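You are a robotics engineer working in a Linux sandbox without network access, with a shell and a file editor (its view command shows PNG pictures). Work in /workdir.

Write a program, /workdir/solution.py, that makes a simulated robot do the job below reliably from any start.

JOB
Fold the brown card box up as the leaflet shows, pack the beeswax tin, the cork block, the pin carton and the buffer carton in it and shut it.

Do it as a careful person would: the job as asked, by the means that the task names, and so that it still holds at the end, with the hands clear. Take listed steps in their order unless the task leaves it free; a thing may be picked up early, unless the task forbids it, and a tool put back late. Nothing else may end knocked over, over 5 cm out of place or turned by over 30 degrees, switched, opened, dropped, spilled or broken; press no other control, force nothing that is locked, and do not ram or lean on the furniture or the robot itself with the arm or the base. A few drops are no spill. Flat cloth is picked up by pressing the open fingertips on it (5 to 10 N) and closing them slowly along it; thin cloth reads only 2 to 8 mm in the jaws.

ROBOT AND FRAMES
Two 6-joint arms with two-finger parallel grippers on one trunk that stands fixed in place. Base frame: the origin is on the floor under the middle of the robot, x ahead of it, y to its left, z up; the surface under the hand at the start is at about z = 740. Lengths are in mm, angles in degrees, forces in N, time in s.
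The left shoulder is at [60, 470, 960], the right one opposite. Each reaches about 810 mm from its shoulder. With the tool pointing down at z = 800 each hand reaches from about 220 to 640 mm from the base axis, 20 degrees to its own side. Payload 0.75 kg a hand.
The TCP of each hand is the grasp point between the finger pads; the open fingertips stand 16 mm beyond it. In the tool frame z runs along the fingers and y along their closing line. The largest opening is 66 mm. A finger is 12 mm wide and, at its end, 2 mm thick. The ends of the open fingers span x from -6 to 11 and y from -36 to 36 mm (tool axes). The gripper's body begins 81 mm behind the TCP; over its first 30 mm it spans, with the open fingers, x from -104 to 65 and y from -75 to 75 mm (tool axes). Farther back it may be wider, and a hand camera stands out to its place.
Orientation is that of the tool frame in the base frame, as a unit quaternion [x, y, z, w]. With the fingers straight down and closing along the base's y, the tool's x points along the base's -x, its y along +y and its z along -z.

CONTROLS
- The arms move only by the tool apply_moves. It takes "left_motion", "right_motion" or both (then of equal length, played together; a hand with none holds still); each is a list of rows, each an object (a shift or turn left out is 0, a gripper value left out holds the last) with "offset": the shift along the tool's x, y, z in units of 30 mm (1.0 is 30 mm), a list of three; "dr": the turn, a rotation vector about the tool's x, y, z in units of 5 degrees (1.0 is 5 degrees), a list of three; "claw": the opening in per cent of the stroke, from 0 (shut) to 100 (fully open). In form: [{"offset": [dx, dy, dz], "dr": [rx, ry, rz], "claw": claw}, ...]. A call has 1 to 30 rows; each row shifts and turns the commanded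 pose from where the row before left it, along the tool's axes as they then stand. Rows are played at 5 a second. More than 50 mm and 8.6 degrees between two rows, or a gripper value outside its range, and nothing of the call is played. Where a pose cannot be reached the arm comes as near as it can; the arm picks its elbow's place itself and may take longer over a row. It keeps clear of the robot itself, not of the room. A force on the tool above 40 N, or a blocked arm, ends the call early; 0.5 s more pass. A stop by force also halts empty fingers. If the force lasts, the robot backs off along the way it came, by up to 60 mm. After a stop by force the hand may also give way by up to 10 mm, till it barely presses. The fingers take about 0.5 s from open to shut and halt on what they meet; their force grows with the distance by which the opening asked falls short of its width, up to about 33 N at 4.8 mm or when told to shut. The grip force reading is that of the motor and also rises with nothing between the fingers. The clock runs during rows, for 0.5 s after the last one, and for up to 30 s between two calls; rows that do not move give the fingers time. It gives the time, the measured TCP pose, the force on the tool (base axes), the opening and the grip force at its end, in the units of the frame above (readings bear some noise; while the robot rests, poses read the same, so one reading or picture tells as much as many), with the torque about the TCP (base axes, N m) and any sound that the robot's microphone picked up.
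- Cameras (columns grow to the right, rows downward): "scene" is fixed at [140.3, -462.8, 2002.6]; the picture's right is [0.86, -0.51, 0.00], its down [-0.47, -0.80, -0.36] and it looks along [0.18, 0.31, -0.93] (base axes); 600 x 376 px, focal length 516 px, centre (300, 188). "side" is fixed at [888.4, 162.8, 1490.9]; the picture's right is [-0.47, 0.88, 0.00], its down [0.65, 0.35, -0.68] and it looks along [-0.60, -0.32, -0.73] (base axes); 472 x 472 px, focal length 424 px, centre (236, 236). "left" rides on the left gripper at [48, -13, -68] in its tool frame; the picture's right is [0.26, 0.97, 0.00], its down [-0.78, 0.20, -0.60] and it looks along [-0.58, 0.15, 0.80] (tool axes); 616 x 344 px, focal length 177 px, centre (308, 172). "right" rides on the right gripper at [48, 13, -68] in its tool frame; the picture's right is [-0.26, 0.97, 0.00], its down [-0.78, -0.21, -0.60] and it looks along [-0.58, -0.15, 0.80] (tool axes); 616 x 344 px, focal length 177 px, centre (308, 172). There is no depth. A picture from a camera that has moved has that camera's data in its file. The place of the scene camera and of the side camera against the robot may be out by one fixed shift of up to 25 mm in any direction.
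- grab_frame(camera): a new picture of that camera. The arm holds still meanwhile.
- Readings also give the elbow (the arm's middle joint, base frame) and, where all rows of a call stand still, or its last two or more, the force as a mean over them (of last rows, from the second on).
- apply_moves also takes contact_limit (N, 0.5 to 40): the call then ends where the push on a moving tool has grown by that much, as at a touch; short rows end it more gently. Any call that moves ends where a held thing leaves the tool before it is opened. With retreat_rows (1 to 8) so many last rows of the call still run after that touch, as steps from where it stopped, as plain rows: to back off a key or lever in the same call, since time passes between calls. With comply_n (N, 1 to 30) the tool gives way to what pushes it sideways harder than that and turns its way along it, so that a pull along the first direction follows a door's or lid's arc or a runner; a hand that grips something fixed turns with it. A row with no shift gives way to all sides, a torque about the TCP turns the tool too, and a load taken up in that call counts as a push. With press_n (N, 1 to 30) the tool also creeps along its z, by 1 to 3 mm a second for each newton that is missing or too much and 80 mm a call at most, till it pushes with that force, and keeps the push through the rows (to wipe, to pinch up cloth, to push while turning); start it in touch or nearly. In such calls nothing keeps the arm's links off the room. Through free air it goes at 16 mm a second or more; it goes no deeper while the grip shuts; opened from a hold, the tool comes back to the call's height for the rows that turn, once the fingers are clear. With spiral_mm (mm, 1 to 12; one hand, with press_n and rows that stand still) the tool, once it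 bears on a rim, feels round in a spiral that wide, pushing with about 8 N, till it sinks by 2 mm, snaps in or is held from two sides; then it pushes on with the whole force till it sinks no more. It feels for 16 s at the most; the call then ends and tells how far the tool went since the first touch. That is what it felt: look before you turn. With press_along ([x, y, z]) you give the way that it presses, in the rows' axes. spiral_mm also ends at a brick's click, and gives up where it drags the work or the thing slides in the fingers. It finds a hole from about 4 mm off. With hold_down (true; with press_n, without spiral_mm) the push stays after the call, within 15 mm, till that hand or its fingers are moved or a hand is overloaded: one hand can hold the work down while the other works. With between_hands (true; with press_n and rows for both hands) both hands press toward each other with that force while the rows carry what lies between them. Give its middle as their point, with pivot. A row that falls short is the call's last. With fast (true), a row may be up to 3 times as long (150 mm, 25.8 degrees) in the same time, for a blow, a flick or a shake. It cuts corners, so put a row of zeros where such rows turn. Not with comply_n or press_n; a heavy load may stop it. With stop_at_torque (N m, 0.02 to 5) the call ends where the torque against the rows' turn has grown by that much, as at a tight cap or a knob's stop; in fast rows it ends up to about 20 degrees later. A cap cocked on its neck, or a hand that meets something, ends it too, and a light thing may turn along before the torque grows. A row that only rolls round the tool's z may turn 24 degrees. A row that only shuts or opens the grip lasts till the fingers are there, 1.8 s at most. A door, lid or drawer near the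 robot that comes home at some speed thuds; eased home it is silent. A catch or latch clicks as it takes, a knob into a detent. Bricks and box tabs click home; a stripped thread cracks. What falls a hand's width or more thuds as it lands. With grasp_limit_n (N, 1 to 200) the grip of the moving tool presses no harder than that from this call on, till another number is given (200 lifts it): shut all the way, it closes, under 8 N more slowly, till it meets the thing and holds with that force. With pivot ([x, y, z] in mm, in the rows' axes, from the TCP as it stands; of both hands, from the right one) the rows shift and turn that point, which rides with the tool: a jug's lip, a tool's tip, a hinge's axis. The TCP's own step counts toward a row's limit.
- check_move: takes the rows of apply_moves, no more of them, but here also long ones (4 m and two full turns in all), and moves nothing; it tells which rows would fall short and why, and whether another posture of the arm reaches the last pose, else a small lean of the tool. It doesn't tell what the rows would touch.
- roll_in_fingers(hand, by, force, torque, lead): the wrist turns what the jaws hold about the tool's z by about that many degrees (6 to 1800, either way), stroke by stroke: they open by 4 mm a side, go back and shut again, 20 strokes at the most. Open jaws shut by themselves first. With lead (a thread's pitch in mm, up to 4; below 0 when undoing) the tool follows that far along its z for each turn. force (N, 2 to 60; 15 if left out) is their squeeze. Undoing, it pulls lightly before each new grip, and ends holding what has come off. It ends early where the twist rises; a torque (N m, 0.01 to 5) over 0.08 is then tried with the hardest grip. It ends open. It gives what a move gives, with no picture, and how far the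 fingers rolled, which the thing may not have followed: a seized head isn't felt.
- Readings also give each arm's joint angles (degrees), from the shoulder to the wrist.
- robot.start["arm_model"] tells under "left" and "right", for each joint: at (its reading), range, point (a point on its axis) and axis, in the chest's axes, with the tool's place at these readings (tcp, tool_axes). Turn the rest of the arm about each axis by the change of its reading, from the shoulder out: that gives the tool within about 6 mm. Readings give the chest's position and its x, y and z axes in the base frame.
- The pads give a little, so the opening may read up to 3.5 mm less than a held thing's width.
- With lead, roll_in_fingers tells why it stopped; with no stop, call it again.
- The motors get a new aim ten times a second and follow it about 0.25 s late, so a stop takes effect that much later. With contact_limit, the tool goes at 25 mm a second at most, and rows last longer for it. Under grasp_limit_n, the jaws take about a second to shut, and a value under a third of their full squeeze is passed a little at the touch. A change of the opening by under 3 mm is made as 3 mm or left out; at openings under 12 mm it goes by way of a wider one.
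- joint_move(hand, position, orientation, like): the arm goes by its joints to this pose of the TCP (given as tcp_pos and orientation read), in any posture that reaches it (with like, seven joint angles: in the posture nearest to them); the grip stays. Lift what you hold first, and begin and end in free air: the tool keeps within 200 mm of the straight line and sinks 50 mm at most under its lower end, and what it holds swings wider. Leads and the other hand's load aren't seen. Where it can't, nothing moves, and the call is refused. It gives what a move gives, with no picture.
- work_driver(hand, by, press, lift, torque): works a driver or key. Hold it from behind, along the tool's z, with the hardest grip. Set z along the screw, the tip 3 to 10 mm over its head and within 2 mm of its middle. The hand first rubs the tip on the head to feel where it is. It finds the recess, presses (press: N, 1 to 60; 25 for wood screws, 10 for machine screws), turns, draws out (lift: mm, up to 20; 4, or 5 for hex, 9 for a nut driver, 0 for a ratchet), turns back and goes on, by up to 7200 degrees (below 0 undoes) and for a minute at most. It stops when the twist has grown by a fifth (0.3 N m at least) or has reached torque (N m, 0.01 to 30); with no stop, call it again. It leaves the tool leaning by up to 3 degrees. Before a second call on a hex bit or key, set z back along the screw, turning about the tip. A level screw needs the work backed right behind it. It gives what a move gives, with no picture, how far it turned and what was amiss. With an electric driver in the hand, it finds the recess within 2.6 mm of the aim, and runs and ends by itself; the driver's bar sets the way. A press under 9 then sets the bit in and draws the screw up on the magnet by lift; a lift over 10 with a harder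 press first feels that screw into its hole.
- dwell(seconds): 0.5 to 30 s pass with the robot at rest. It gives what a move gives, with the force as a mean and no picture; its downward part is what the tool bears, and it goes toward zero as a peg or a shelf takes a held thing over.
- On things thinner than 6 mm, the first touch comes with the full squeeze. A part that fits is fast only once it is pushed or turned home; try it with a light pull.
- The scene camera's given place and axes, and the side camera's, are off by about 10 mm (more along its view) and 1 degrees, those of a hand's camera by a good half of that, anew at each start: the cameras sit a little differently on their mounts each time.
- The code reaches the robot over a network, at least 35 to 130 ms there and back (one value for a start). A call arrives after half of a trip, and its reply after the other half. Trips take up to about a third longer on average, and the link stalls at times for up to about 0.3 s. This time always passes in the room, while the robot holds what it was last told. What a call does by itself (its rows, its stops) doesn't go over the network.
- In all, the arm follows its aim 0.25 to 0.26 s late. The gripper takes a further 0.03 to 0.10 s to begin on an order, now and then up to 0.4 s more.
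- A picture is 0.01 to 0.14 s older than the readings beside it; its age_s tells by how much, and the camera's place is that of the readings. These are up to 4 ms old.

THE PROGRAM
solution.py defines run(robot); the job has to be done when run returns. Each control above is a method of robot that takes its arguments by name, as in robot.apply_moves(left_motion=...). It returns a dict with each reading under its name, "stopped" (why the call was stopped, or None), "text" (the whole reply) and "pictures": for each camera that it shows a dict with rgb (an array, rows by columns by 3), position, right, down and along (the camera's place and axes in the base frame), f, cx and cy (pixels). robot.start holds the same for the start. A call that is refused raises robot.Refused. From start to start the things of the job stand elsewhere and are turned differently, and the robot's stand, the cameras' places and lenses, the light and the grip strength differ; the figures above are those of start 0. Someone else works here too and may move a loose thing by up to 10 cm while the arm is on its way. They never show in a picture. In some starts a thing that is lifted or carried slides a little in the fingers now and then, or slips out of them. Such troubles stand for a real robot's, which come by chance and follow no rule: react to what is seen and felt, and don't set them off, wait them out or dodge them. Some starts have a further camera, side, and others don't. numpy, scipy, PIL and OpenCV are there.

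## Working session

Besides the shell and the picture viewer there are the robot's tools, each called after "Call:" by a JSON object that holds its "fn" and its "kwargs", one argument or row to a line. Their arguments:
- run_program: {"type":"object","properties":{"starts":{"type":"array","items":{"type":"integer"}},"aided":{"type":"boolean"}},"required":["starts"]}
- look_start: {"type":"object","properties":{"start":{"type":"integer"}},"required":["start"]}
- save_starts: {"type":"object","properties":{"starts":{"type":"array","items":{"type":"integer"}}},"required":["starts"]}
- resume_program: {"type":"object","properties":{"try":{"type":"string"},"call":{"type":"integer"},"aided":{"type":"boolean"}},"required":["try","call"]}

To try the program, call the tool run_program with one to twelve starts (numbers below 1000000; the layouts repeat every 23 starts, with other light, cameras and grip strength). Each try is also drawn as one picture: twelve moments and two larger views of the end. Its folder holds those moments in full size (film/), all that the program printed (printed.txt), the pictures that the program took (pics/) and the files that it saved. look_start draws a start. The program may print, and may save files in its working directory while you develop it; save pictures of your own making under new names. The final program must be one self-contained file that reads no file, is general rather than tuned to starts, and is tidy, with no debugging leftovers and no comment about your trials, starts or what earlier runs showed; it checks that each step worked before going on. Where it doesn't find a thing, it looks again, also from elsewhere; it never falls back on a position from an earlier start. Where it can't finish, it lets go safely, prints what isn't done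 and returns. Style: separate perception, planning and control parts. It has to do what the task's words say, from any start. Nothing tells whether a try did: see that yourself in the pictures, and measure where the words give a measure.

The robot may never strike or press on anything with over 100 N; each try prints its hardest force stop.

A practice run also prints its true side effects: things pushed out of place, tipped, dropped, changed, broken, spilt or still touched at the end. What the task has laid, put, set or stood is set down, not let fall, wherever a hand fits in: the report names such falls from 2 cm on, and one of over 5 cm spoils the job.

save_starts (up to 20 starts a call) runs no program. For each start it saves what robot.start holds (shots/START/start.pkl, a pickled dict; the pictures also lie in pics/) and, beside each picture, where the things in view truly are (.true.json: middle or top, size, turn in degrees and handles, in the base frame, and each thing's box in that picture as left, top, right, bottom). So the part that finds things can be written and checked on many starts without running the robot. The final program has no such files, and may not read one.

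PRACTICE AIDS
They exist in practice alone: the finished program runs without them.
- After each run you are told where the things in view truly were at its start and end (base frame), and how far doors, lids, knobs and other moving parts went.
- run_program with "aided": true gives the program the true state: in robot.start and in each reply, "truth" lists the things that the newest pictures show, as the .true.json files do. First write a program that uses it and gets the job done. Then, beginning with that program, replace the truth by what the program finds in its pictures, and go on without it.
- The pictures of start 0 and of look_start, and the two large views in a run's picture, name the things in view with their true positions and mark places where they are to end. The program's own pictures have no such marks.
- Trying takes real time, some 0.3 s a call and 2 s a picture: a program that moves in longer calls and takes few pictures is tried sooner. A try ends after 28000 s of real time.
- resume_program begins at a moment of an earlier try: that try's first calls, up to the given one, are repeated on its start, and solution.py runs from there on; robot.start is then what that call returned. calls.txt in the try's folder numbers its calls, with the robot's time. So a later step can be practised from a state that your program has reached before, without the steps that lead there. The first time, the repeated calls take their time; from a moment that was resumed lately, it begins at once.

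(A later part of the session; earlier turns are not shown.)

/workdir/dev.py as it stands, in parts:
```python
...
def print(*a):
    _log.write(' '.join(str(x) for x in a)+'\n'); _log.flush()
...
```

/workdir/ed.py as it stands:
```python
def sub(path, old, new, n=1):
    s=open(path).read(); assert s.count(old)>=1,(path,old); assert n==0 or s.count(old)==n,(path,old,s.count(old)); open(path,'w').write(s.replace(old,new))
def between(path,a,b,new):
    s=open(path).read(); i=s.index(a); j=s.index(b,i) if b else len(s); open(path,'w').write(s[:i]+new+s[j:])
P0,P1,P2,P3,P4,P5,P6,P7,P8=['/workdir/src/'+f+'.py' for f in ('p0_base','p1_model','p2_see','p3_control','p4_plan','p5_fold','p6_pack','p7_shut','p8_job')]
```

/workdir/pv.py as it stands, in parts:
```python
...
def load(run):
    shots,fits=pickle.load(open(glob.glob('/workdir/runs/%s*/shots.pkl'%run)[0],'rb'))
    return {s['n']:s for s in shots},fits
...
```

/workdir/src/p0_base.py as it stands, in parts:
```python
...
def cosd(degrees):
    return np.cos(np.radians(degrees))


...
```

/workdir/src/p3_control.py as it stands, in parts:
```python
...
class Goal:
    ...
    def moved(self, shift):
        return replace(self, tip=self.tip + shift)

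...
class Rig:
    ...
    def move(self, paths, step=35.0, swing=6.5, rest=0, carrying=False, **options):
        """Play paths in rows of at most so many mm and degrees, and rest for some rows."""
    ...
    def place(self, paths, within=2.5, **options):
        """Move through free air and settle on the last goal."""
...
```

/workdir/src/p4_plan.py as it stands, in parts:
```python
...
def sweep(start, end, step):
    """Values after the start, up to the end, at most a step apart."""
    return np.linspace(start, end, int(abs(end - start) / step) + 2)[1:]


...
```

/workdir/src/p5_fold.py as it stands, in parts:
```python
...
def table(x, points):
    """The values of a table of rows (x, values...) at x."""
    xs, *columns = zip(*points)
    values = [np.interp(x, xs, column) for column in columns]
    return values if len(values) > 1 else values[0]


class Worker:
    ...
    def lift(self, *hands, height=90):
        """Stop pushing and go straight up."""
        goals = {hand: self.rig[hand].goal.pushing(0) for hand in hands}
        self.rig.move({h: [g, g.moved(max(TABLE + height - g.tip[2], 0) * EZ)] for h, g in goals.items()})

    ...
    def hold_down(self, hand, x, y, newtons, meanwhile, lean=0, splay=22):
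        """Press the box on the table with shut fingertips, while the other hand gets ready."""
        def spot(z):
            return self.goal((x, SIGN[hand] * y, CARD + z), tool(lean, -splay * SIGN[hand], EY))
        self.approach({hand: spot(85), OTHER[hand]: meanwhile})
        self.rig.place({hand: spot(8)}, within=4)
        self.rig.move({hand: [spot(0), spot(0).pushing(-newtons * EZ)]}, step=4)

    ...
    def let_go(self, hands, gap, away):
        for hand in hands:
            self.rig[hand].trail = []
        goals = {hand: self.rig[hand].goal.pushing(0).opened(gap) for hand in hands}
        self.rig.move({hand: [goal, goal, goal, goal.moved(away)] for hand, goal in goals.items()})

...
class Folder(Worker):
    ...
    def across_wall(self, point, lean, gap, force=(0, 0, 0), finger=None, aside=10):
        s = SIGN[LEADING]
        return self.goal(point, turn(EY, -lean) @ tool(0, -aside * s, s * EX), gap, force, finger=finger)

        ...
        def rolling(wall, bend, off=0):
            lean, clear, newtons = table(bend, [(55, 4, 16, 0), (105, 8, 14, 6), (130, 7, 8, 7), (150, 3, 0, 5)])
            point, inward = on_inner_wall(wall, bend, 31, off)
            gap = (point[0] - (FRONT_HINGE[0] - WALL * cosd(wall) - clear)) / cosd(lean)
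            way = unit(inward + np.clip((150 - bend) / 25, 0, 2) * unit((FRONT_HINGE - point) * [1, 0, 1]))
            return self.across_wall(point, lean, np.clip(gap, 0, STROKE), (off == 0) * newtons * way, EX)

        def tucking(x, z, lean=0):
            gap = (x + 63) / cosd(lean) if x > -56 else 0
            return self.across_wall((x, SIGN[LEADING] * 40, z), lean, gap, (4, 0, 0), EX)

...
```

```bash
cd /workdir && cat dv.py; grep -n "def bend_wall_top" -A60 old/c1/p5_fold.py; ./L 073_start0 7 8
```

```text
"""development harness: logs every call"""
import sys,pickle,os,inspect,glob,traceback,time
sys.path.insert(0,'/workdir/src')
from p8_job import *
np.set_printoptions(precision=1,suppress=True,linewidth=200)
SHORT={'left side':'LS','right side':'RS','left front ear':'LFE','right front ear':'RFE','left back ear':'LBE','right back ear':'RBE','front wall':'FW','wall top':'WT','inner wall':'IW','back wall':'BW','lid':'LID','flap':'FLAP','left wing':'LW','right wing':'RW'}
TN={n:'brown card box '+n.replace(' wing',' lid wing').replace('flap','lid flap') for n in CREASES}
_log=open('log.txt','w')
def log(*a):
    _log.write(' '.join(str(x) for x in a)+'\n'); _log.flush()
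def f(v,n=0): return '('+','.join('%.*f'%(n,x) for x in v).replace('-0,','0,')+')'
def trueplace(T):
    b=T.get('brown card box')
    if not b: return None
    if b['tilt']>20 and TN['back wall'] in T:
        t=T[TN['back wall']]; y=-unit(vec(*t['axis'][:2],0)); x=np.cross(y,EZ); return vec(*(vec(*t['pivot'][:2])-61.5*x[:2]),np.degrees(np.arctan2(x[1],x[0])))
    return vec(*b['centre'][:2],wrap(b['yaw']+90,180))
class Spy:
    def __init__(s,robot,n0=0):
        s.r=robot; s.start=dict(robot.start); s.Refused=robot.Refused; s.n=n0; s.T={}; s.job=None; s.old={}; s.npic=0
        if 'arm_model' not in s.start: s.start['arm_model']=pickle.load(open('/workdir/shots/0/start.pkl','rb'))['arm_model']
        s.upd(s.start)
    def upd(s,r): s.T.update({t['name']:t for t in r.get('truth',[])})
    def state(s):
        new={}; b=s.T.get('brown card box')
        if b: new['box']='%.0f,%.0f,%.0f'%tuple(trueplace(s.T))+('/t%g'%b['tilt'] if b['tilt'] else '')
        for k,v in SHORT.items():
            if TN[k] in s.T: new[v]=round(s.T[TN[k]]['now'])
        for k in ITEMS:
            if k in s.T: t=s.T[k]; new[k.split()[0]]='%g,%g,%g/y%g'%(*t['centre'],t['yaw'])+('/t%g'%t['tilt'] if t['tilt'] else '')
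        ch={k:v for k,v in new.items() if (abs(s.old.get(k,0)-v)>1 if isinstance(v,int) else s.old.get(k)!=v)}
        s.old.update(ch); return ' '.join('%s=%s'%kv for kv in ch.items())
    def __getattr__(s,name):
        fn=getattr(s.r,name)
        def call(**kw):
            fr=[x for x in inspect.stack(0) if re.search('p[4-8]_',x.filename)]; tag='%s:%d'%(fr[0].function[:9],fr[0].lineno) if fr else ''
            try: r=fn(**kw)
            except s.Refused as e: log('REFUSED',tag,str(e)[:150]); raise
            s.n+=1; s.upd(r); o='#%d %s'%(s.n,tag)
            open('text.txt','a').write('#%d %s\n'%(s.n,r['text']))
            if name=='grab_frame': o+=' pic '+kw['camera']
            else:
                pl=s.job.eyes.place; B=turn(EZ,-pl[2]); c=vec(pl[0],pl[1],740)
                for h in HANDS:
                    if h+'_motion' in kw or kw.get('hand')==h:
                        a=copy.copy(s.job.rig[h]); a.read(r)
                        o+=' %s%s e%s P%s%s'%(h[0].upper(),f(B@(a.tip-c),1),f(B@(a.tip-a.goal.tip),1),f(B@a.push),'' if a.gap>64.5 or a.gap<.5 else ' w%.1f'%a.gap)
                o+=' '+' '.join(l for l in r['text'].split('\n') if l and not l.startswith(('left_','right_','left joints','right joints','time','chest','stops so','stopped')))[:200]
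            log(o,'|',s.state(),(r['stopped'] or '')[:160])
            return r
        return call
def develop(robot,resume=None,upto=None,extra=None):
    """resume=(run folder prefix, call number)"""
    spy=Spy(robot,resume[1] if resume else 0); job=Job(spy); spy.job=job; snaps={}; first=0; fits=[]
    if resume:
        first,arms,eyes,rest,T=pickle.loads(pickle.load(open(glob.glob('/workdir/runs/%s*/snap.pkl'%resume[0])[0],'rb'))[resume[1]])
        job.rig.arms=arms; vars(job.eyes).update(eyes); vars(job).update(rest); spy.T={**T,**spy.T}; job.rig.take(robot.start)
    accept=Lookout.accept; shot=Rig.shot; shots=[]
    def shot2(self,camera):
        x=shot(self,camera); g=x.given; shots.append(dict(n=spy.n,cam=camera,q=x.q,T=dict(spy.T),pic=dict(rgb=g.rgb,position=g.position,right=g.axes[:,0],down=g.axes[:,1],along=g.axes[:,2],f=g.f,cx=g.centre[0]+.5,cy=g.centre[1]+.5))); return x
    def accept2(self,fit):
        accept(self,fit); b=self.belief; tp=trueplace(spy.T)
        log('  '+{'glance':'gl','survey':'FIT'}.get(sys._getframe(1).f_code.co_name,'fit')+' %.0f %.2f %.0f'%(fit.worth,*fit.match.support()),b.root,f(b['box']),'' if tp is None else 'off'+f(b['box']-tp,1),' '.join('%s=%.0f(%+.0f)'%(v,b[k][0],b[k][0]-spy.T.get(TN[k],{}).get('now',0)) for k,v in SHORT.items() if abs(b[k][0])>4 or abs(spy.T.get(TN[k],{}).get('now',0))>4),
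            ' '.join('%s%s'%(k.split()[0],f(b[k]-np.r_[spy.T[k]['centre'][:2],b[k][2]-wrap(b[k][2]-spy.T[k]['yaw'],180),spy.T[k]['centre'][2]+9],1)) for k in ITEMS if k in fit.match.parts and k in spy.T))
        fits.append((spy.n,b))
    import p8_job; p8_job.print=lambda *a:log('  PRINT',*[str(x)[:150] for x in a])
    Lookout.accept=accept2; Rig.shot=shot2; t0=time.time()
    try:
        for i,step in enumerate(job.steps()):
            if i<first: continue
            snaps[spy.n]=pickle.dumps((i,job.rig.arms,{k:v for k,v in vars(job.eyes).items() if k!='rig'},{k:v for k,v in vars(job).items() if k not in('rig','eyes') and not isinstance(v,Worker)},spy.T))
            log('==',i,step.name,'@',spy.n,'t=%.0f real=%.0f'%(job.rig.reading['time'],time.time()-t0),f(job.site) if i==1 else '')
            if upto is not None and i>=upto: break
            job.attempt(step)
        else: log('== DONE @',spy.n)
        if extra: extra(job)
    except Failed as e: log('== FAILED',e)
    except Exception: log('== CRASH',traceback.format_exc())
    finally: pickle.dump(snaps,open('snap.pkl','wb')); pickle.dump((shots,fits),open('shots.pkl','wb'))
196:    def bend_wall_top(self):
197-        """Push the front wall upright with the outer finger and bend its top over the ears."""
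198-        start = self.angle("front wall")
199-
200-        def under_edge(wall, push=0):
201-            lean = table(wall, [(start, -12), (88, 12)])
202-            edge, inward = on_inner_wall(wall, 0, 39.4, 0)
203-            return self.across_wall(edge - 14 * ray(94 + lean), lean, STROKE, push * inward, -EX)
204-
205-        def on_face(bend, push=0):
206-            point, inward = on_inner_wall(84, bend, 26, 1)
207-            return self.across_wall(point, table(bend, [(15, 18), (50, 25)]), STROKE, push * inward, -EX)
208-
209-        ready = under_edge(start).moved(-8 * EX)
210-        self.hold_down(HELPING, 22, 52, 20, ready.moved(vec(15, 0, 70)), lean=-10)
211-        self.rig.place({LEADING: [ready.moved(vec(6, 0, 35)), ready]})
212-        self.rig.move({LEADING: [under_edge(a, 3) for a in sweep(start, 84, 8)]}, step=6, swing=4)
213-        self.rig.move({LEADING: [on_face(a, 3.5 + a / 40) for a in (15, 30, 50, 70, 90)]}, step=6)
214-        self.rig.wait(SETTING_TIME)
215-        self.rig.move({LEADING: [on_face(60), on_face(30), on_face(30).moved(-45 * EX)]})
216-        self.lift(LEADING, HELPING, height=110)
217-        self.eyes.survey({"front wall": 56, "wall top": 34, "inner wall": 3}, unsure=["front wall", "wall top"])
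218-
219-    def roll_inner_wall(self):
220-        """Roll the inner wall over the ears with the inner finger and squeeze it till its tabs click."""
221-        rig, clicks = self.rig, self.rig.clicks
222-        wall, bend = self.angle("front wall"), self.angle("wall top") + self.angle("inner wall")
223-        y = SIGN[LEADING] * 40
224-
225-        def rolling(wall, bend, off=1, push=1):
226-            lean, clear, newtons = table(bend, [(50, 20, 18, 3), (90, 15, 18, 6), (105, 15, 10, 8), (120, 12, 5, 8)])
227-            point, inward = on_inner_wall(wall, bend, 26, off)
228-            gap = (point[0] - (FRONT_HINGE[0] - WALL * cosd(wall) - clear)) / cosd(lean)
229-            return self.across_wall(point, lean, np.clip(gap, 0, STROKE), push * newtons * inward, EX)
230-
231-        def tucking(x, z, lean=0, down=0):
232-            gap = (x + 63) / cosd(lean) if x > -56 else 0
233-            return self.across_wall((x, y, z), lean, gap, (4, 0, -down), EX)
234-
235-        ready = rolling(wall, bend, 14, 0)
236-        self.hold_down(HELPING, 22, 52, 20, ready.moved(50 * EZ), lean=-10)
237-        rig.place({LEADING: ready}, within=4)
238-        upright = min(bend + 18, 120)
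239-        path = [rolling(wall, bend, 2), rolling((wall + 84) / 2, (bend + upright) / 2), rolling(84, upright)]
240-        path += [rolling(table(a, [(90, 84), (120, 90)]), a, 0) for a in sweep(upright, 120, 15)]
241-        rig.move({LEADING: path}, step=5)
242-        rig.move({LEADING: [tucking(-28, 27, 6, 6), tucking(-29, 19, 0, 4), tucking(-33, 15, 0, 2)]}, step=4, swing=3)
243-        rig.move({LEADING: [tucking(-40, 15), tucking(-46, 17), tucking(-52, 20), tucking(-58, 21)]}, step=4, rest=2)
244-        for lean in (-10, 10, -15, 12):
245-            if rig.clicks < clicks + 2:
246-                rig.move({LEADING: tucking(-58, 21, lean)}, swing=3, rest=2)
247-        rig.move({LEADING: tucking(-58, 20)}, swing=3)
248-        self.let_go([LEADING], 30, 80 * EZ)
249-        self.lift(HELPING)
250-        latched = {"front wall": 89, "wall top": 80, "inner wall": 99, "left side": 89, "right side": 89,
251-                   "left front ear": 90, "right front ear": 90}
252-        self.eyes.survey(latched, {"front wall": 62, "wall top": 58, "inner wall": 50}, {})
253-
254-    def set_on_base(self):
255-        """Press the tray down on its base, so that the lid rises off the table."""
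256-        hand = "left" if self.eyes.place[1] > 0 else "right"
== 7 bend the wall top @ 116 t=378 real=318 
#117 approach:37 L(36.0,63.1,87.3) e(-2.0,1.1,-0.7) P(5,-4,-0) R(-82.7,-41.6,114.6) e(-0.2,-1.6,-2.4) P(0,0,-2)  |  
  gl 116 0.67 283 base (348,-54,-0) off(-2.2,1.2,-0.2) LS=79(+1) RS=78(+1) LFE=86(+0) RFE=86(+0) LBE=-15(-0) RBE=-13(+0) FW=50(-1) 
#120 hold_down:45 L(37.9,62.7,11.3) e(-0.1,0.7,0.3) P(1,-1,-2)  |  
#121 hold_down:46 L(39.5,61.2,2.2) e(1.5,-0.8,-0.8) P(-3,4,-22)  |  
#122 bend_wall:245 R(-96.2,-38.5,47.0) e(1.3,1.5,0.0) P(-1,-1,-2)  |  
#123 bend_wall:246 R(-73.6,-38.4,67.7) e(-1.4,1.6,0.5) P(-2,-3,2)  | FW=59 
#124 take_hold:55 R(-74.8,-38.3,67.6) e(-2.6,1.7,0.4) P(-1,-4,0) w1.8  | FW=76 WT=3 IW=3 
#125 bend_wall:248 R(-83.1,-38.3,45.1) e(4.6,1.7,2.9) P(2,2,-3) w1.9  | FW=41 WT=11 IW=88 
#126 bend_wall:249  | IW=91 
#127 bend_wall:250 R(-88.4,-38.2,54.6) e(1.2,1.8,1.0) P(-5,-6,0) w1.8  | box=349,-55,0 FW=47 WT=3 IW=60 
#128 let_go:65 R(-73.7,-40.3,101.1) e(-1.2,-0.3,0.5) P(0,0,3) w29.8  | WT=1 IW=54 
#129 lift:33 L(39.3,60.3,110.0) e(1.3,-1.7,0.0) P(0,0,2) R(-73.8,-40.7,110.0) e(-1.2,-0.7,0.0) P(0,0,2) w29.8  | box=350,-55,0 
  FIT 152 0.70 337 base (348,-54,-0) off(-2.4,1.2,-0.1) LS=78(+0) RS=78(+1) LFE=86(-0) RFE=86(-0) LBE=-15(-0) RBE=-13(+0) FW=47(-0) IW=53(-0) 
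== 8 roll the inner wall in @ 132 t=442 real=365 
#133 approach:37 L(24.0,52.6,85.7) e(2.0,0.6,-2.3) P(3,-4,-1) R(-105.0,-39.9,121.9) e(0.6,0.1,0.5) P(0,-1,-1) w2.6  |  
  gl 136 0.69 314 base (348,-53,-0) off(-2.3,1.7,-0.3) LS=79(+1) RS=78(+1) LFE=85(-1) RFE=86(-0) LBE=-15(-1) RBE=-13(-0) FW=48(+1) IW=53(-0) 
#136 hold_down:45 L(20.7,51.3,9.5) e(-1.3,-0.7,-1.5) P(-2,0,-2)  |  
#137 hold_down:46 L(18.9,52.2,2.2) e(-3.1,0.2,-0.8) P(-2,5,-21)  |  
#138 roll_inne:274 R(-105.9,-41.0,71.8) e(-0.2,-1.0,0.4) P(0,0,-2) w2.6  |  
#139 roll_inne:277 R(-83.7,-38.6,69.0) e(-1.4,1.4,-0.1) P(1,3,-3) w30.8  | FW=62 WT=3 IW=65 
#140 roll_inne:277 R(-77.2,-38.1,63.7) e(-0.2,1.9,0.3) P(1,0,-5) w37.8  | FW=67 IW=74 
#141 roll_inne:277 R(-74.6,-38.9,55.8) e(-2.0,1.1,-0.3) P(0,-2,-4) w40.8  | WT=7 IW=88 
#142 roll_inne:277 R(-68.5,-38.9,49.6) e(-0.2,1.1,1.7) P(1,3,-12) w44.2  | LFE=90 RFE=94 FW=73 IW=95 
#143 roll_inne:277 R(-65.3,-38.9,38.8) e(-2.4,1.1,-0.7) P(0,4,-9) w41.5  | box=349,-55,0 LS=89 RS=89 LFE=88 RFE=88 FW=76 WT=10 IW=114 
#144 roll_inne:277 R(-60.0,-38.6,34.7) e(-1.3,1.4,3.1) P(0,6,-14) w35.8  | LFE=90 RFE=90 FW=82 IW=120 
#145 roll_inne:277 R(-57.3,-38.4,25.1) e(-1.9,1.6,0.3) P(-1,4,-7) w25.4  | FW=90 IW=139 
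#146 roll_inne:278 R(-55.6,-37.8,20.6) e(2.4,2.2,-0.4) P(-1,-7,6) w13.4  | LS=91 WT=31 IW=133 
#147 roll_inne:281 R(-57.4,-38.1,20.0) e(0.6,1.9,-1.0) P(7,3,1) w11.4  | box=350,-55,0 RS=91 WT=50 IW=125 
#148 roll_inne:281 R(-56.0,-38.6,21.3) e(2.0,1.4,0.3) P(0,-6,5) w9.5  | WT=52 
#149 roll_inne:281 R(-56.7,-38.7,21.5) e(1.3,1.3,0.5) P(9,6,-2) w11.1  | box=351,-55,1/t1 WT=59 IW=120 
#150 roll_inne:281 R(-53.8,-38.6,21.8) e(4.2,1.4,0.8) P(-2,-7,7) w9.5  | box=352,-54,1 WT=56 IW=122 
#151 roll_inne:282 R(-54.2,-38.9,21.6) e(3.8,1.1,1.6) P(5,4,-3) w8.0  | WT=59 IW=120 
#152 let_go:65 R(-57.6,-38.6,100.8) e(0.4,1.4,0.8) P(0,0,2) w30.0  | LS=88 RS=88 LFE=87 RFE=87 FW=52 WT=32 IW=76 
#153 lift:33 L(22.1,51.0,91.1) e(0.1,-1.0,1.1) P(0,1,2)  |  
  FIT 125 0.71 294 base (350,-53,1) off(-2.5,1.1,-0.1) LS=88(-0) RS=88(+0) LFE=84(-2) RFE=85(-2) LBE=-15(-0) RBE=-13(+0) FW=51(-1) WT=43(+12) IW=69(-7) 
#157 approach:37 L(24.4,51.9,86.9) e(2.4,-0.1,-1.1) P(3,-4,-1) R(-82.6,-40.7,111.7) e(0.5,-0.7,-0.6) P(-1,0,-2) w35.1  |  
  gl 123 0.68 290 base (350,-53,1) off(-2.4,1.0,-0.2) LS=89(+0) RS=89(+1) LFE=81(-6) RFE=85(-2) LBE=-15(-1) RBE=-13(-0) FW=52(-0) WT=39(+7) IW=70(-6) 
#160 hold_down:45 L(23.1,52.5,12.3) e(1.1,0.5,1.3) P(0,0,-0)  |  
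#161 hold_down:46 L(21.0,53.2,1.9) e(-1.0,1.2,-1.1) P(-4,4,-25)  |  
#162 roll_inne:274 R(-81.7,-39.1,63.1) e(1.3,0.9,0.8) P(-1,0,-1) w35.1  |  
#163 roll_inne:277 R(-74.2,-40.5,42.3) e(-9.5,-0.5,3.2) P(11,16,-25) w40.1  | LS=91 RS=91 LFE=110 RFE=111 FW=58 WT=35 IW=89 
#164 roll_inne:277 R(-71.4,-39.8,43.0) e(-13.1,0.2,12.1) P(3,3,-8) w36.6  | LFE=117 RFE=118 stopped in row 4 (right hand): the force on the tool passed its limit at 41 N (the readings are from after the stop); the commanded pose is now the measured one
  PRINT Interrupted: stopped in row 4 (right hand): the force on the tool passed its limit at 41 N (the readings are from after the stop); the commanded pose is now the me
#165 let_go:65 R(-78.4,-48.0,95.3) e(-1.6,0.7,-1.6) P(-1,-4,1) w50.7  | LS=88 RS=88 LFE=87 RFE=87 FW=52 WT=32 IW=76 
#166 lift:33 R(-78.8,-49.2,149.4) e(-2.0,-0.5,-0.6) P(0,0,2) w50.7  | box=353,-54,1 
#167 let_go:65 L(30.9,74.5,50.9) e(0.5,0.4,-2.2) P(-5,4,3)  | box=351,-53,1 
#168 lift:33 L(31.3,74.1,148.1) e(0.8,0.1,-1.9) P(0,0,2)  |  
  FIT 136 0.71 297 base (349,-51,1) off(-1.6,1.5,-0.1) LS=88(-0) RS=89(+1) LFE=79(-8) RFE=84(-4) LBE=-15(-0) RBE=-13(+0) FW=51(-1) WT=40(+9) IW=71(-5) 
#174 approach:37 L(22.6,52.5,86.3) e(0.6,0.5,-1.7) P(4,-4,-0) R(-86.2,-39.1,110.8) e(-2.7,0.9,-1.8) P(-1,-1,-2) w35.6  |  
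  gl 120 0.68 279 base (349,-52,1) off(-1.8,1.4,-0.2) LS=89(+1) RS=89(+2) LFE=81(-6) RFE=83(-4) LBE=-15(-0) RBE=-13(-0) FW=53(+0) WT=37(+5) IW=72(-4) 
#177 hold_down:45 L(21.7,52.2,11.3) e(-0.3,0.2,0.3) P(-1,1,-1)  |  
#178 hold_down:46 L(20.2,53.2,2.1) e(-1.8,1.2,-0.9) P(-2,2,-23)  | box=352,-53,1 
#179 roll_inne:274 R(-83.6,-38.4,62.8) e(-0.1,1.6,0.2) P(-1,-1,-2) w35.6  |  
#180 roll_inne:277 R(-73.1,-41.8,42.4) e(-8.3,-1.8,3.1) P(10,15,-22) w40.7  | LS=91 RS=91 LFE=108 RFE=108 FW=57 WT=34 IW=89 
#181 roll_inne:277 R(-69.4,-41.1,43.4) e(-11.0,-1.1,12.3) P(2,1,-8) w36.1  | LFE=116 RFE=116 FW=59 stopped in row 4 (right hand): the force on the tool passed its limit at 41 N (the readings are from after the stop); the commanded pose is now the measured one
  PRINT Interrupted: stopped in row 4 (right hand): the force on the tool passed its limit at 41 N (the readings are from after the stop); the commanded pose is now the me
#182 let_go:65 R(-74.3,-50.4,96.8) e(0.0,-0.6,-0.7) P(-1,-3,2) w50.2  | LS=88 RS=88 LFE=87 RFE=87 FW=52 WT=32 IW=76 
#183 lift:33 R(-76.4,-51.7,147.0) e(-2.1,-1.9,-3.0) P(0,0,2) w50.2  |  
#184 let_go:65 L(29.6,73.7,50.4) e(-0.2,-0.3,-2.6) P(-4,4,2)  | box=351,-51,1 
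#185 lift:33 L(29.1,74.5,146.5) e(-0.7,0.5,-3.5) P(0,1,2)  |  
  FIT 139 0.72 298 base (349,-50,1) off(-1.6,0.9,-0.2) LS=88(+0) RS=89(+1) LFE=78(-9) RFE=83(-5) LBE=-15(-0) RBE=-13(+0) FW=52(-1) WT=38(+7) IW=73(-3) 
== FAILED could not roll the inner wall in
```

```bash
cd /workdir && ls runs | tr '\n' ' ' | cut -c1-3000; echo; cat runs/034*/log.txt | cut -c1-260 | tail -40; cat runs/073_start0/text.txt | grep -A12 "^#151"
```

```text
003_start0 004_start18 005_start18 006_start18 007_start18 008_start18 009_start19 009_start2 009_start7 010_start18 011_start18 012_start19 012_start2 013_start19 014_start18 015_start19 016_start18 017_start18 018_start18 019_start18 020_start18 021_start18 022_start18 023_start18 024_start18 025_start18 026_start18 027_start18 028_start18 029_start18 030_start18 031_start18 032_start18 033_start18 034_start18 035_start18 036_start18 037_start18 038_start18 039_start18 040_start18 041_start18 042_start18 043_start18 044_start18 045_start18 046_start18 047_start18 048_start18 049_start18 050_start18 051_start18 052_start18 053_start18 054_start18 055_start18 056_start18 057_start18 058_start18 059_start18 060_start18 061_start18 062_start18 063_start18 064_start18 065_start18 066_start18 067_start18 068_start0 068_start10 068_start16 068_start2 068_start21 068_start6 069_start13 069_start18 070_start0 070_start11 070_start13 070_start4 071_start0 071_start11 071_start13 071_start4 072_start13 073_start0 073_start11 073_start4 

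#78 grip L(-16,117,20) e(-0.6,1.9,-1.8) P(1,-3,-5) w2 R(-16,-110,21) e(3.4,-4.9,-1.6) P(-5,1,-1) w2  | box=326,-59,742/y6/t0 LS=79 RS=80 LFE=62 
#79 pitch28 L(-23,115,41) e(0.3,1.7,-0.8) P(3,-5,-1) w2 R(-23,-111,45) e(3.7,-4.2,3.1) P(1,3,-2) w2  | box=421,-58,773/y6/t28 RS=78 RFE=61 FW=25 WT=3.2 
#80 pitch45 L(-22,114,46) e(-1.5,0.9,-3.2) P(-3,5,1) w2 R(-27,-109,52) e(1.8,-2.4,2.8) P(-4,-1,-2) w2  | box=453,-59,784/y7/t42 LS=77 RS=81 LFE=72 RFE=75 FW=40 WT=2.0 IW=0.5 
#81 pitch65 L(-17,114,51) e(0.3,0.1,-1.0) P(-3,6,-2) w2 R(-33,-104,55) e(-0.9,2.3,2.6) P(-3,-3,-4) w2  | box=429,-60,795/y9/t61 LS=76 RS=83 LFE=80 RFE=84 FW=61 WT=1.4 
#82 pitch90 L(-11,106,57) e(6.0,-8.2,9.4) P(-5,7,-16) w2 R(-37,-106,44) e(-1.1,-0.7,-4.4) P(0,0,-8) w2  | box=401,-62,803/y10/t86 LS=75 RS=85 LFE=89 RFE=89 FW=87 
#83  pic side | box=400,-62,803/y10/t86 
#84   | box=398,-61,803/y10/t88 LS=74 FW=89 
#85 return L(-17,117,32) e(2.4,0.8,5.4) P(4,-7,-2) w2 R(-19,-110,33) e(8.1,-6.1,6.8) P(3,5,-1) w2  | box=342,-60,755/y7/t8 LS=78 RS=80 LFE=75 RFE=77 RBE=-0.7 FW=46 WT=1.3 
#86  L(-15,117,24) e(-0.9,2.5,-2.5) P(5,-7,-2) w2 R(-13,-111,26) e(4.8,-4.9,-0.1) P(3,6,-1) w2  | box=335,-59,745/y6/t2 LS=79 RS=79 LFE=76 RFE=76 BW=2.9 
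#87 open L(-13,114,25) e(0.9,-0.0,-0.9) P(1,-2,-2) w30 R(-16,-106,26) e(2.6,-0.6,0.0) P(1,1,0) w30  | box=335,-59,742/y6/t0 LS=77 LFE=74 FW=45 WT=1.2 BW=1.9 
#88 up L(-3,113,95) e(1.0,-0.2,-0.7) P(-3,4,0) w30 R(-7,-107,95) e(1.6,0.0,-1.2) P(-4,-2,1) w30  |  
#89  pic scene |  
#90 ready L(22,52,91) e(-0.0,-0.2,1.2) P(-3,4,1)  R(-91,-60,131) e(-1.4,0.0,0.8) P(-3,-4,1)   | LID=2.0 
#91 hold L(21,52,9) e(-1.0,0.2,-0.9) P(-0,0,-1)   |  
#92 touch L(22,52,-1) e(-1.0,-0.2,-10.7) P(3,-5,-6)   | box=335,-60,741/y7/t0 BW=2.2 
#93 press L(22,53,-1) e(-1.0,0.0,-0.0) P(-1,2,-19)   |  
#94 over R(-135.1,-41.5,50.6) e(-0.1,-1.3,0.6) P(-1,-1,-1)   |  
#95 fw R(-65.3,-39.3,77.5) e(3.6,0.3,1.4) P(-1,-4,2)   | LS=72 RS=75 LFE=88 RFE=88 FW=86 WT=2.9 IW=2.3 
#96 p50 R(-45.9,-39.0,72.5) e(0.6,0.6,1.9) P(3,0,-9)   | RS=74 LFE=109 RFE=115 FW=96 WT=15.0 IW=11.8 
#97 p100 R(-34.2,-38.8,58.3) e(1.2,1.0,5.3) P(6,6,-19)   | box=336,-60,741/y7/t0 LS=73 LFE=120 RFE=120 FW=97 WT=48 IW=14.4 
#98   | LS=76 RS=76 LFE=127 RFE=127 WT=60 IW=10.8 
#99 back R(-105.5,-33.1,117.1) e(1.0,0.7,1.8) P(0,-0,2)   | LFE=78 RFE=78 FW=56 WT=34 IW=1.5 
#100  pic side |  
#101  pic left |  
#102 over R(-103.2,-39.6,77.8) e(-0.9,0.4,8.3) P(-1,0,-2)   |  
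#103  R(-103.8,-39.9,73.3) e(-1.4,0.1,3.8) P(-1,-0,-2)   |  
#104  R(-103.8,-39.7,71.4) e(-1.5,0.3,1.9) P(1,-0,-2)   |  
#105 a45 R(-44.2,-42.3,67.6) e(1.8,-2.3,-2.6) P(5,3,-3)   | LS=75 RS=77 LFE=102 RFE=100 FW=93 WT=40 IW=3.6 
#106 a90 R(-27.9,-45.1,51.9) e(6.4,-4.8,-0.6) P(1,4,-6) w52  | LS=85 RS=85 LFE=104 RFE=102 FW=91 WT=71 IW=11.7 BW=2.3 LID=1.9 
#107 a120 R(-34.8,-45.1,29.8) e(-3.2,-5.2,-3.8) P(-1,3,-7) w35  | LS=90 RS=90 LFE=90 RFE=90 FW=88 WT=98 IW=29 
#108  pic side |  
#109  pic left |  
#110 deep R(-33.2,-43.4,12.9) e(-0.4,-3.2,-1.3) P(7,2,-10) w31  | FW=89 IW=49 
#111 close R(-41.0,-43.2,12.0) e(3.5,-3.1,-4.3) P(0,-4,6) w22  | box=337,-60,741/y7/t0 WT=96 IW=62 BW=2.4 LID=2.0 
#112 close2 R(-47.3,-43.4,16.7) e(5.8,-4.6,-4.5) P(-3,-7,9) w15  | box=338,-60,744/y8/t2 LS=88 RS=89 WT=78 IW=91 BW=2.7 LID=4.2 
#113  pic left | WT=77 
#114 rot R(-53.2,-42.0,16.5) e(2.7,-4.1,-5.7) P(-3,-9,11) w12  | box=339,-61,742/y8/t0 RS=88 FW=90 WT=68 IW=109 BW=2.3 LID=2.0 
#115 rot R(-52.9,-44.8,14.8) e(3.9,-7.2,-5.6) P(8,3,-0) w9 heard: click, click | box=339,-61,743/y8/t2 LS=89 RS=89 FW=91 WT=80 IW=100 BW=2.7 LID=4.0 
#116 rot R(-53.2,-42.1,19.3) e(2.7,-5.2,-5.9) P(-4,-6,10) w11  | box=339,-62,743/y8/t1 FW=89 WT=78 IW=101 BW=1.9 LID=1.7 
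#117  pic left |  
#151 time: 474.1
left_tcp_pos: [375.1, 1.9, 759.1]
left_orientation: [-0.019, 0.977, -0.196, -0.08]
left_wrist_force: [3.2, -5.4, 19.4]
left_moment: [-0.14, 0.07, 0.01]
left_grip_width: 0.0
left_grasp_force: 23.0
left_joint angles: [48.6, 50.6, 0.0, 72.4, 29.2, 49.0, 32.8]
left_elbow: [237.9, 268.1, 1103.9]
right_tcp_pos: [292.5, -93.0, 776.0]
right_orientation: [0.727, -0.68, -0.046, -0.083]
right_wrist_force: [-5.4, -3.6, 3.0]
right_moment: [-0.16, -0.13, 0.06]
```

```bash
cd /workdir && python3 - <<'E'
import json,glob
d=json.load(open(glob.glob('shots/0/**/*scene*.true.json',recursive=True)[0]))
for t in (d if isinstance(d,list) else d.get('things',d)):
    if 'box' in t['name'] and ('wall' in t['name'] or t['name']=='brown card box'): print(t)
E
```

```text
{'name': 'brown card box', 'centre': [328.0, -99.0, 741.0], 'size': [213.0, 123.0, 3.0], 'yaw': -83.0, 'tilt': 0, 'foot_top_z': [740.0, 743.0], 'box': [260, 168, 349, 260]}
{'name': 'brown card box back wall', 'centre': [410.0, -89.0, 741.0], 'moves': 'turns', 'axis': [0.11, -0.99, 0.0], 'pivot': [389.0, -92.0, 741.0], 'now': -0.0, 'shut_open': [90.0, 0.0], 'box': [298, 159, 358, 229]}
{'name': 'brown card box front wall', 'centre': [245.0, -108.0, 741.0], 'moves': 'turns', 'axis': [-0.11, 0.99, 0.0], 'pivot': [267.0, -106.0, 741.0], 'now': -0.0, 'shut_open': [90.0, 0.0], 'box': [246, 195, 310, 271]}
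```

```bash
cd /workdir && for r in 070_start0 071_start0 071_start11; do echo "#### $r"; ./L $r 7 8 | cut -c1-200 | head -32; done
```

```text
#### 070_start0
#### 071_start0
== 7 bend the wall top @ 147 t=459 real=337 
#148 approach:37 L(36.7,62.5,88.2) e(-1.3,0.5,0.2) P(3,-3,-1) R(-94.2,-41.1,103.1) e(0.5,-1.1,-1.1) P(0,0,-2)  |  
  gl 109 0.64 285 base (345,-54,0) off(-1.9,1.8,0.3) LS=76(+1) RS=77(+1) LFE=69(+0) RFE=69(-0) FW=38(-1) 
#151 hold_down:45 L(38.7,61.6,11.5) e(0.7,-0.4,0.5) P(0,1,-2)  |  
#152 hold_down:46 L(39.1,61.2,2.3) e(1.1,-0.8,-0.7) P(-3,6,-23)  |  
#153 bend_wall:244 R(-108.4,-39.4,35.0) e(1.3,0.6,0.8) P(-1,-1,-1)  |  
#154 bend_wall:245 R(-75.0,-39.1,66.9) e(-2.2,0.9,-0.3) P(0,-4,2)  | LS=70 RS=70 LFE=75 RFE=75 FW=56 WT=2 IW=2 
#155 take_hold:55 R(-76.2,-38.6,68.9) e(-3.4,1.4,1.8) P(1,-3,0) w1.8  | LS=67 RS=68 LFE=83 RFE=83 FW=74 WT=4 
#156 bend_wall:247 R(-80.9,-38.2,46.6) e(2.4,1.8,2.6) P(1,2,-5) w1.9  | LS=71 RS=71 LFE=68 RFE=68 FW=41 WT=12 IW=88 
#157 bend_wall:248  | box=347,-55,0 WT=10 IW=91 
#158 bend_wall:249 R(-87.6,-37.9,55.8) e(-0.6,2.1,0.9) P(-4,-7,0) w1.8  | LS=69 FW=46 WT=3 IW=61 
#159 let_go:65 R(-70.5,-40.4,100.3) e(-0.6,-0.4,-1.5) P(0,-1,2) w29.8  | LFE=66 RFE=66 FW=43 WT=1 IW=53 
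#160 lift:33 L(38.2,64.0,110.4) e(0.2,2.0,0.4) P(-1,2,3) R(-69.9,-40.4,110.3) e(0.0,-0.4,0.3) P(-1,-1,3) w29.8  |  
  FIT 130 0.68 306 base (345,-53,0) off(-2.2,1.7,0.3) LS=71(+2) RS=70(+0) LFE=65(-1) RFE=66(-0) FW=38(-5) WT=27(+26) IW=30(-23) 
== 8 roll the inner wall in @ 163 t=522 real=379 
#164 approach:37 L(22.0,53.3,86.5) e(-0.0,1.3,-1.5) P(4,-4,-0) R(-112.7,-39.7,116.4) e(-1.6,0.3,1.1) P(-1,-1,-1)  |  
  gl 127 0.67 308 base (345,-53,0) off(-2.0,1.7,0.4) LS=71(+2) RS=71(+1) LFE=66(-1) RFE=66(-0) FW=40(-3) WT=26(+25) IW=30(-23) 
#167 hold_down:45 L(22.0,51.5,11.9) e(-0.0,-0.5,0.9) P(0,1,-2)  |  
#168 hold_down:46 L(22.0,51.0,2.0) e(-0.0,-1.0,-1.0) P(-7,9,-21)  |  
#169 roll_inne:272 R(-111.5,-39.8,67.3) e(-0.4,0.2,2.0) P(-1,-1,-1)  |  
#170 roll_inne:275 R(-45.5,-39.1,51.7) e(5.2,0.9,18.8) P(4,4,-7) w37.5  | box=347,-54,1 LS=72 LFE=120 RFE=120 FW=98 WT=10 IW=68 stopped in row 23 (right hand): the force on the tool passed its limit a
  PRINT Interrupted: stopped in row 23 (right hand): the force on the tool passed its limit at 40 N (the readings are from after the stop); the commanded pose is now the m
#171 let_go:65 R(-54.7,-49.1,103.0) e(-1.5,-0.1,-2.3) P(-2,-2,2) w51.5  | box=348,-55,1 RS=73 LFE=74 RFE=74 FW=51 WT=1 IW=53 
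#172 lift:33 R(-53.8,-48.4,146.8) e(-0.6,0.6,-3.2) P(-1,-1,2) w51.5  | box=349,-55,1 
#173 let_go:65 L(32.0,73.0,50.1) e(1.4,0.6,-2.9) P(-4,4,2)  | box=347,-53,1 
#174 lift:33 L(31.0,74.0,146.9) e(0.4,1.6,-3.1) P(-1,0,3)  |  
  FIT 137 0.68 324 base (345,-51,1) off(-1.8,1.8,-0.0) LS=73(+1) RS=73(+1) LFE=72(-1) RFE=73(-1) FW=45(-5) WT=27(+26) IW=31(-22) 
#180 approach:37 L(22.5,53.0,86.9) e(0.5,1.0,-1.1) P(2,-2,-1) R(-105.5,-40.8,119.8) e(-1.0,-0.8,-1.3) P(-2,0,-2) w5.7  |  
  gl 126 0.69 292 base (345,-51,1) off(-1.6,1.8,-0.1) LS=74(+1) RS=74(+1) LFE=72(-1) RFE=72(-1) FW=48(-3) WT=25(+24) IW=33(-20) 
#183 hold_down:45 L(22.1,52.7,10.0) e(0.1,0.7,-1.0) P(0,1,-2)  |  
#184 hold_down:46 L(20.9,53.5,2.2) e(-1.1,1.5,-0.8) P(-2,1,-23)  | box=348,-53,1 
#185 roll_inne:272 R(-104.4,-39.0,73.9) e(0.2,1.0,2.8) P(0,-2,-1) w5.7  |  
#### 071_start11
== 7 bend the wall top @ 140 t=414 real=318 
#141 approach:37 L(39.3,60.8,88.0) e(1.3,-1.2,-0.0) P(3,-2,-1) R(-93.5,-41.6,105.1) e(-1.0,-0.5,-1.7) P(0,0,-1) w63.6  |  
  gl 107 0.61 300 base (345,8,4) off(-3.2,-0.7,0.0) LS=75(+1) RS=76(+1) LFE=68(-0) RFE=69(+0) FW=39(-1) 
#144 hold_down:45 L(36.1,62.5,10.9) e(-1.9,0.5,-0.1) P(2,-2,-1)  |  
#145 hold_down:46 L(37.9,61.3,1.9) e(-0.1,-0.7,-1.1) P(-2,4,-24)  |  
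#146 bend_wall:244 R(-107.2,-40.7,37.5) e(0.4,-0.7,0.6) P(-2,-1,-2) w63.6  |  
#147 bend_wall:245 R(-74.2,-36.6,68.3) e(-2.9,3.4,1.0) P(-1,-4,1) w63.8  | LS=68 RS=69 LFE=75 RFE=75 FW=58 WT=2 IW=2 
#148 take_hold:55 R(-75.2,-36.4,69.6) e(-4.0,3.6,2.3) P(-2,-5,0) w1.8  | LS=66 RS=67 LFE=83 RFE=83 FW=75 WT=5 IW=4 
#149 bend_wall:247 R(-81.3,-36.2,49.1) e(2.1,3.8,5.0) P(3,4,-6) w2.0  | LS=69 RS=70 LFE=68 RFE=68 FW=43 WT=12 IW=85 
#150 bend_wall:248  | WT=10 IW=88 
#151 bend_wall:249 R(-88.0,-36.2,57.3) e(-1.1,3.8,2.4) P(-4,-7,-1) w1.8  | FW=47 WT=3 IW=59 
#152 let_go:65 R(-68.7,-38.7,103.8) e(1.1,1.3,2.0) P(1,-1,2) w29.7  | LFE=66 FW=44 WT=1 IW=52 
#153 lift:33 L(39.4,62.9,111.4) e(1.4,0.9,1.4) P(-1,1,2) R(-68.9,-39.2,110.7) e(0.9,0.8,0.7) P(0,-1,3) w29.7  |  
  FIT 142 0.69 324 base (345,9,4) off(-3.3,-0.3,0.3) LS=69(+1) RS=69(+0) LFE=66(-0) RFE=67(+0) FW=40(-5) WT=27(+26) IW=29(-22) 
== 8 roll the inner wall in @ 156 t=480 real=363 
#157 approach:37 L(24.3,51.6,88.7) e(2.3,-0.4,0.7) P(1,-3,-1) R(-109.8,-38.3,115.3) e(0.3,1.7,-1.1) P(0,-1,-1) w1.5  |  
  gl 118 0.63 314 base (345,9,4) off(-3.1,0.1,0.2) LS=70(+1) RS=69(+1) LFE=66(-1) RFE=67(+1) FW=42(-3) WT=26(+25) IW=29(-22) 
#160 hold_down:45 L(19.6,53.7,10.1) e(-2.4,1.7,-0.9) P(0,0,-1)  |  
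#161 hold_down:46 L(19.4,52.4,2.0) e(-2.6,0.4,-1.0) P(-1,2,-22)  | box=349,9,4 
#162 roll_inne:272 R(-110.4,-39.1,67.0) e(-0.3,0.9,0.6) P(0,0,-1) w1.5  |  
#163 roll_inne:275 R(-46.0,-38.5,53.7) e(4.6,1.5,20.7) P(7,18,-33) w37.4  | LS=72 RS=72 LFE=118 RFE=118 FW=98 WT=9 IW=66 
#164 roll_inne:276 R(-45.6,-38.2,53.8) e(2.4,1.8,38.8) P(2,4,-8) w37.2  |  stopped in row 2 (right hand): the force on the tool passed its limit at 44 N (the readings are from after the stop); the com
  PRINT Interrupted: stopped in row 2 (right hand): the force on the tool passed its limit at 44 N (the readings are from after the stop); the commanded pose is now the me
#165 let_go:65 R(-55.0,-47.9,104.1) e(-2.0,0.8,-3.2) P(-3,-4,2) w51.0  | box=351,9,5 LFE=74 RFE=74 FW=53 WT=1 IW=52 
#166 lift:33 R(-55.1,-48.7,145.5) e(-2.0,-0.0,-4.5) P(0,0,2) w51.0  |  
#167 let_go:65 L(28.4,73.1,49.9) e(-0.9,-0.2,-2.9) P(-3,4,2)  | box=350,11,5 
#168 lift:33 L(28.3,72.7,146.6) e(-1.0,-0.7,-3.4) P(-1,0,2)  |  
  FIT 137 0.66 341 base (346,10,5) off(-3.6,-0.8,0.0) LS=72(-0) RS=72(-0) LFE=74(+0) RFE=73(-1) FW=46(-7) WT=31(+29) IW=30(-22) 
#174 approach:37 L(23.5,52.7,86.9) e(1.5,0.7,-1.1) P(2,-3,-2) R(-103.1,-39.7,119.7) e(0.8,0.4,-1.7) P(0,0,-1) w8.1  |  
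  gl 127 0.69 301 base (347,11,5) off(-3.1,-0.4,-0.0) LS=73(+1) RS=73(+1) LFE=73(-1) RFE=74(-0) FW=50(-3) WT=27(+26) IW=31(-21) 
#177 hold_down:45 L(22.1,53.2,10.0) e(0.1,1.2,-1.0) P(0,1,-2)  |  
#178 hold_down:46 L(20.2,53.6,1.9) e(-1.8,1.6,-1.1) P(-1,2,-20)  |  
```

```bash
cd /workdir && python3 - <<'E'
from ed import *
between(P5,'        def tucking(x, z, lean=0):','    def set_on_base','''        def tucking(x, z, lean=0, down=0):
            gap = (x + 63) / cosd(lean) if x > -56 else 0
            return self.across_wall((x, SIGN[LEADING] * 40, z), lean, gap, (4, 0, -down), EX, aside=15)

        self.hold_down(HELPING, 34, 58, 20, rolling(wall, bend, 14).moved(50 * EZ), lean=-14, splay=25)
        rig.place({LEADING: rolling(wall, bend, 14)}, within=4)
        course = [(bend, wall), (bend + 8, max(wall, 60)), (max(bend + 10, 105), 68), (max(bend + 12, 130), 76), (180, 90)]
        rig.move({LEADING: [rolling(table(a, course), a) for a in sweep(bend, 150, 8)]}, step=5)
        rig.move({LEADING: [tucking(-46, 17), tucking(-52, 20), tucking(-58, 21)]}, step=4, rest=2)
        for x, z, lean, down in ((-59, 22, -12, 0), (-60, 24, -24, 0), (-60, 23, -24, 12), (-60, 22, -24, 20), (-59, 20, -12, 20), (-58, 20, 8, 10), (-60, 23, -24, 24)):
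            if rig.clicks < clicks + 2:
                rig.move({LEADING: tucking(x, z, lean, down)}, swing=3, rest=2)
        rig.move({LEADING: tucking(-58, 20)}, swing=3)
        self.let_go([LEADING], 30, 80 * EZ)
        self.lift(HELPING)

''')
E
./R "resume=('073_start0',132),upto=9"
```

```text
(no output)
```

Call:
{"fn": "resume_program", "kwargs": {
  "try": "073_start0",
  "call": 132,
  "aided": true
}}

```text
start 0: the program ran to its end; ended at 537 s after 53 calls; force stops 2, the hardest at 40 N; side effects: none; picture: runs/074_start0/film.png
truly, at the start (base frame, mm): brown card box middle [328.0, -99.0, 741.0], turned -83.0 degrees; beeswax tin middle [407.0, 185.0, 758.0], turned -88.0 degrees; brown card box inside top [329.0, -99.0, 743.0], turned -83.0 degrees; cork block middle [324.0, 183.0, 758.0], turned -80.0 degrees; pin carton middle [322.0, -381.0, 758.0], turned 95.0 degrees; buffer carton middle [404.0, -366.0, 758.0], turned 106.0 degrees; brown card box right back ear middle [424.0, -216.0, 741.0], turned to 0.0 degrees (shut 90.0, open 0.0); brown card box right side middle [342.0, -226.0, 741.0], turned to 0.0 degrees (shut 90.0, open 0.0); spare goods board middle [369.0, -373.0, 744.0], turned 100.0 degrees; brown card box right lid wing middle [504.0, -197.0, 741.0], turned to 0.0 degrees (shut 90.0, open 0.0); brown card box right front ear middle [257.0, -236.0, 741.0], turned to -0.0 degrees (shut 90.0, open 0.0); brown card box back wall middle [410.0, -89.0, 741.0], turned to -0.0 degrees (shut 90.0, open 0.0); brown card box left side middle [313.0, 29.0, 741.0], turned to 0.0 degrees (shut 90.0, open 0.0); brown card box left front ear middle [228.0, 19.0, 741.0], turned to -0.0 degrees (shut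 90.0, open 0.0); brown card box lid middle [488.0, -80.0, 741.0], turned to -0.0 degrees (shut 90.0, open 0.0); brown card box front wall middle [245.0, -108.0, 741.0], turned to -0.0 degrees (shut 90.0, open 0.0)
truly, at the end (base frame, mm): brown card box middle [349.0, -48.0, 742.0], turned -89.0 degrees; beeswax tin middle [407.0, 185.0, 758.0], turned -88.0 degrees; brown card box inside top [351.0, -48.0, 743.0], turned -89.0 degrees; cork block middle [324.0, 183.0, 758.0], turned -80.0 degrees; pin carton middle [322.0, -381.0, 758.0], turned 95.0 degrees; buffer carton middle [404.0, -366.0, 758.0], turned 106.0 degrees; brown card box left side middle [348.0, 60.0, 763.0], turned to 86.4 degrees (shut 90.0, open 0.0); brown card box right side middle [351.0, -155.0, 763.0], turned to 87.8 degrees (shut 90.0, open 0.0); brown card box left back ear middle [430.0, 67.0, 763.0], turned to -14.2 degrees (shut 90.0, open 0.0); brown card box right back ear middle [433.0, -160.0, 763.0], turned to -12.8 degrees (shut 90.0, open 0.0); brown card box left front ear middle [288.0, 32.0, 765.0], turned to 86.7 degrees (shut 90.0, open 0.0); brown card box right front ear middle [291.0, -129.0, 764.0], turned to 87.2 degrees (shut 90.0, open 0.0); finish goods board middle [359.0, 184.0, 744.0], turned -88.0 degrees; brown card box inner wall middle [281.0, -49.0, 789.0], turned to 76.6 degrees (shut 90.0, open 0.0); brown card box wall top middle [261.0, -49.0, 779.0], turned to 33.1 degrees (shut 90.0, open 0.0); brown card box left lid wing middle [512.0, 72.0, 742.0], turned to 0.0 degrees (shut 90.0, open 0.0)
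truly, parts that move: brown card box right back ear turns from 90 (shut) to 0 (open) degrees: 0 at the start, -28.2 to 0.1 on the way, -12.8 at the end; brown card box right side turns from 90 (shut) to 0 (open) degrees: 0 at the start, 0 to 146.6 on the way, 87.8 at the end; brown card box right lid wing turns from 90 (shut) to 0 (open) degrees: 0 at the start, 0 to 0.4 on the way, 0.3 at the end; brown card box right front ear turns from 90 (shut) to 0 (open) degrees: -0 at the start, -28.2 to 146.5 on the way, 87.2 at the end; brown card box back wall turns from 90 (shut) to 0 (open) degrees: -0 at the start, -0.2 to 1.8 on the way, 0 at the end; brown card box left side turns from 90 (shut) to 0 (open) degrees: 0 at the start, 0 to 147.1 on the way, 86.4 at the end; brown card box left front ear turns from 90 (shut) to 0 (open) degrees: -0 at the start, -30.6 to 145.4 on the way, 86.7 at the end; brown card box lid turns from 90 (shut) to 0 (open) degrees: -0 at the start, -0.2 to -0 on the way, -0 at the end
```

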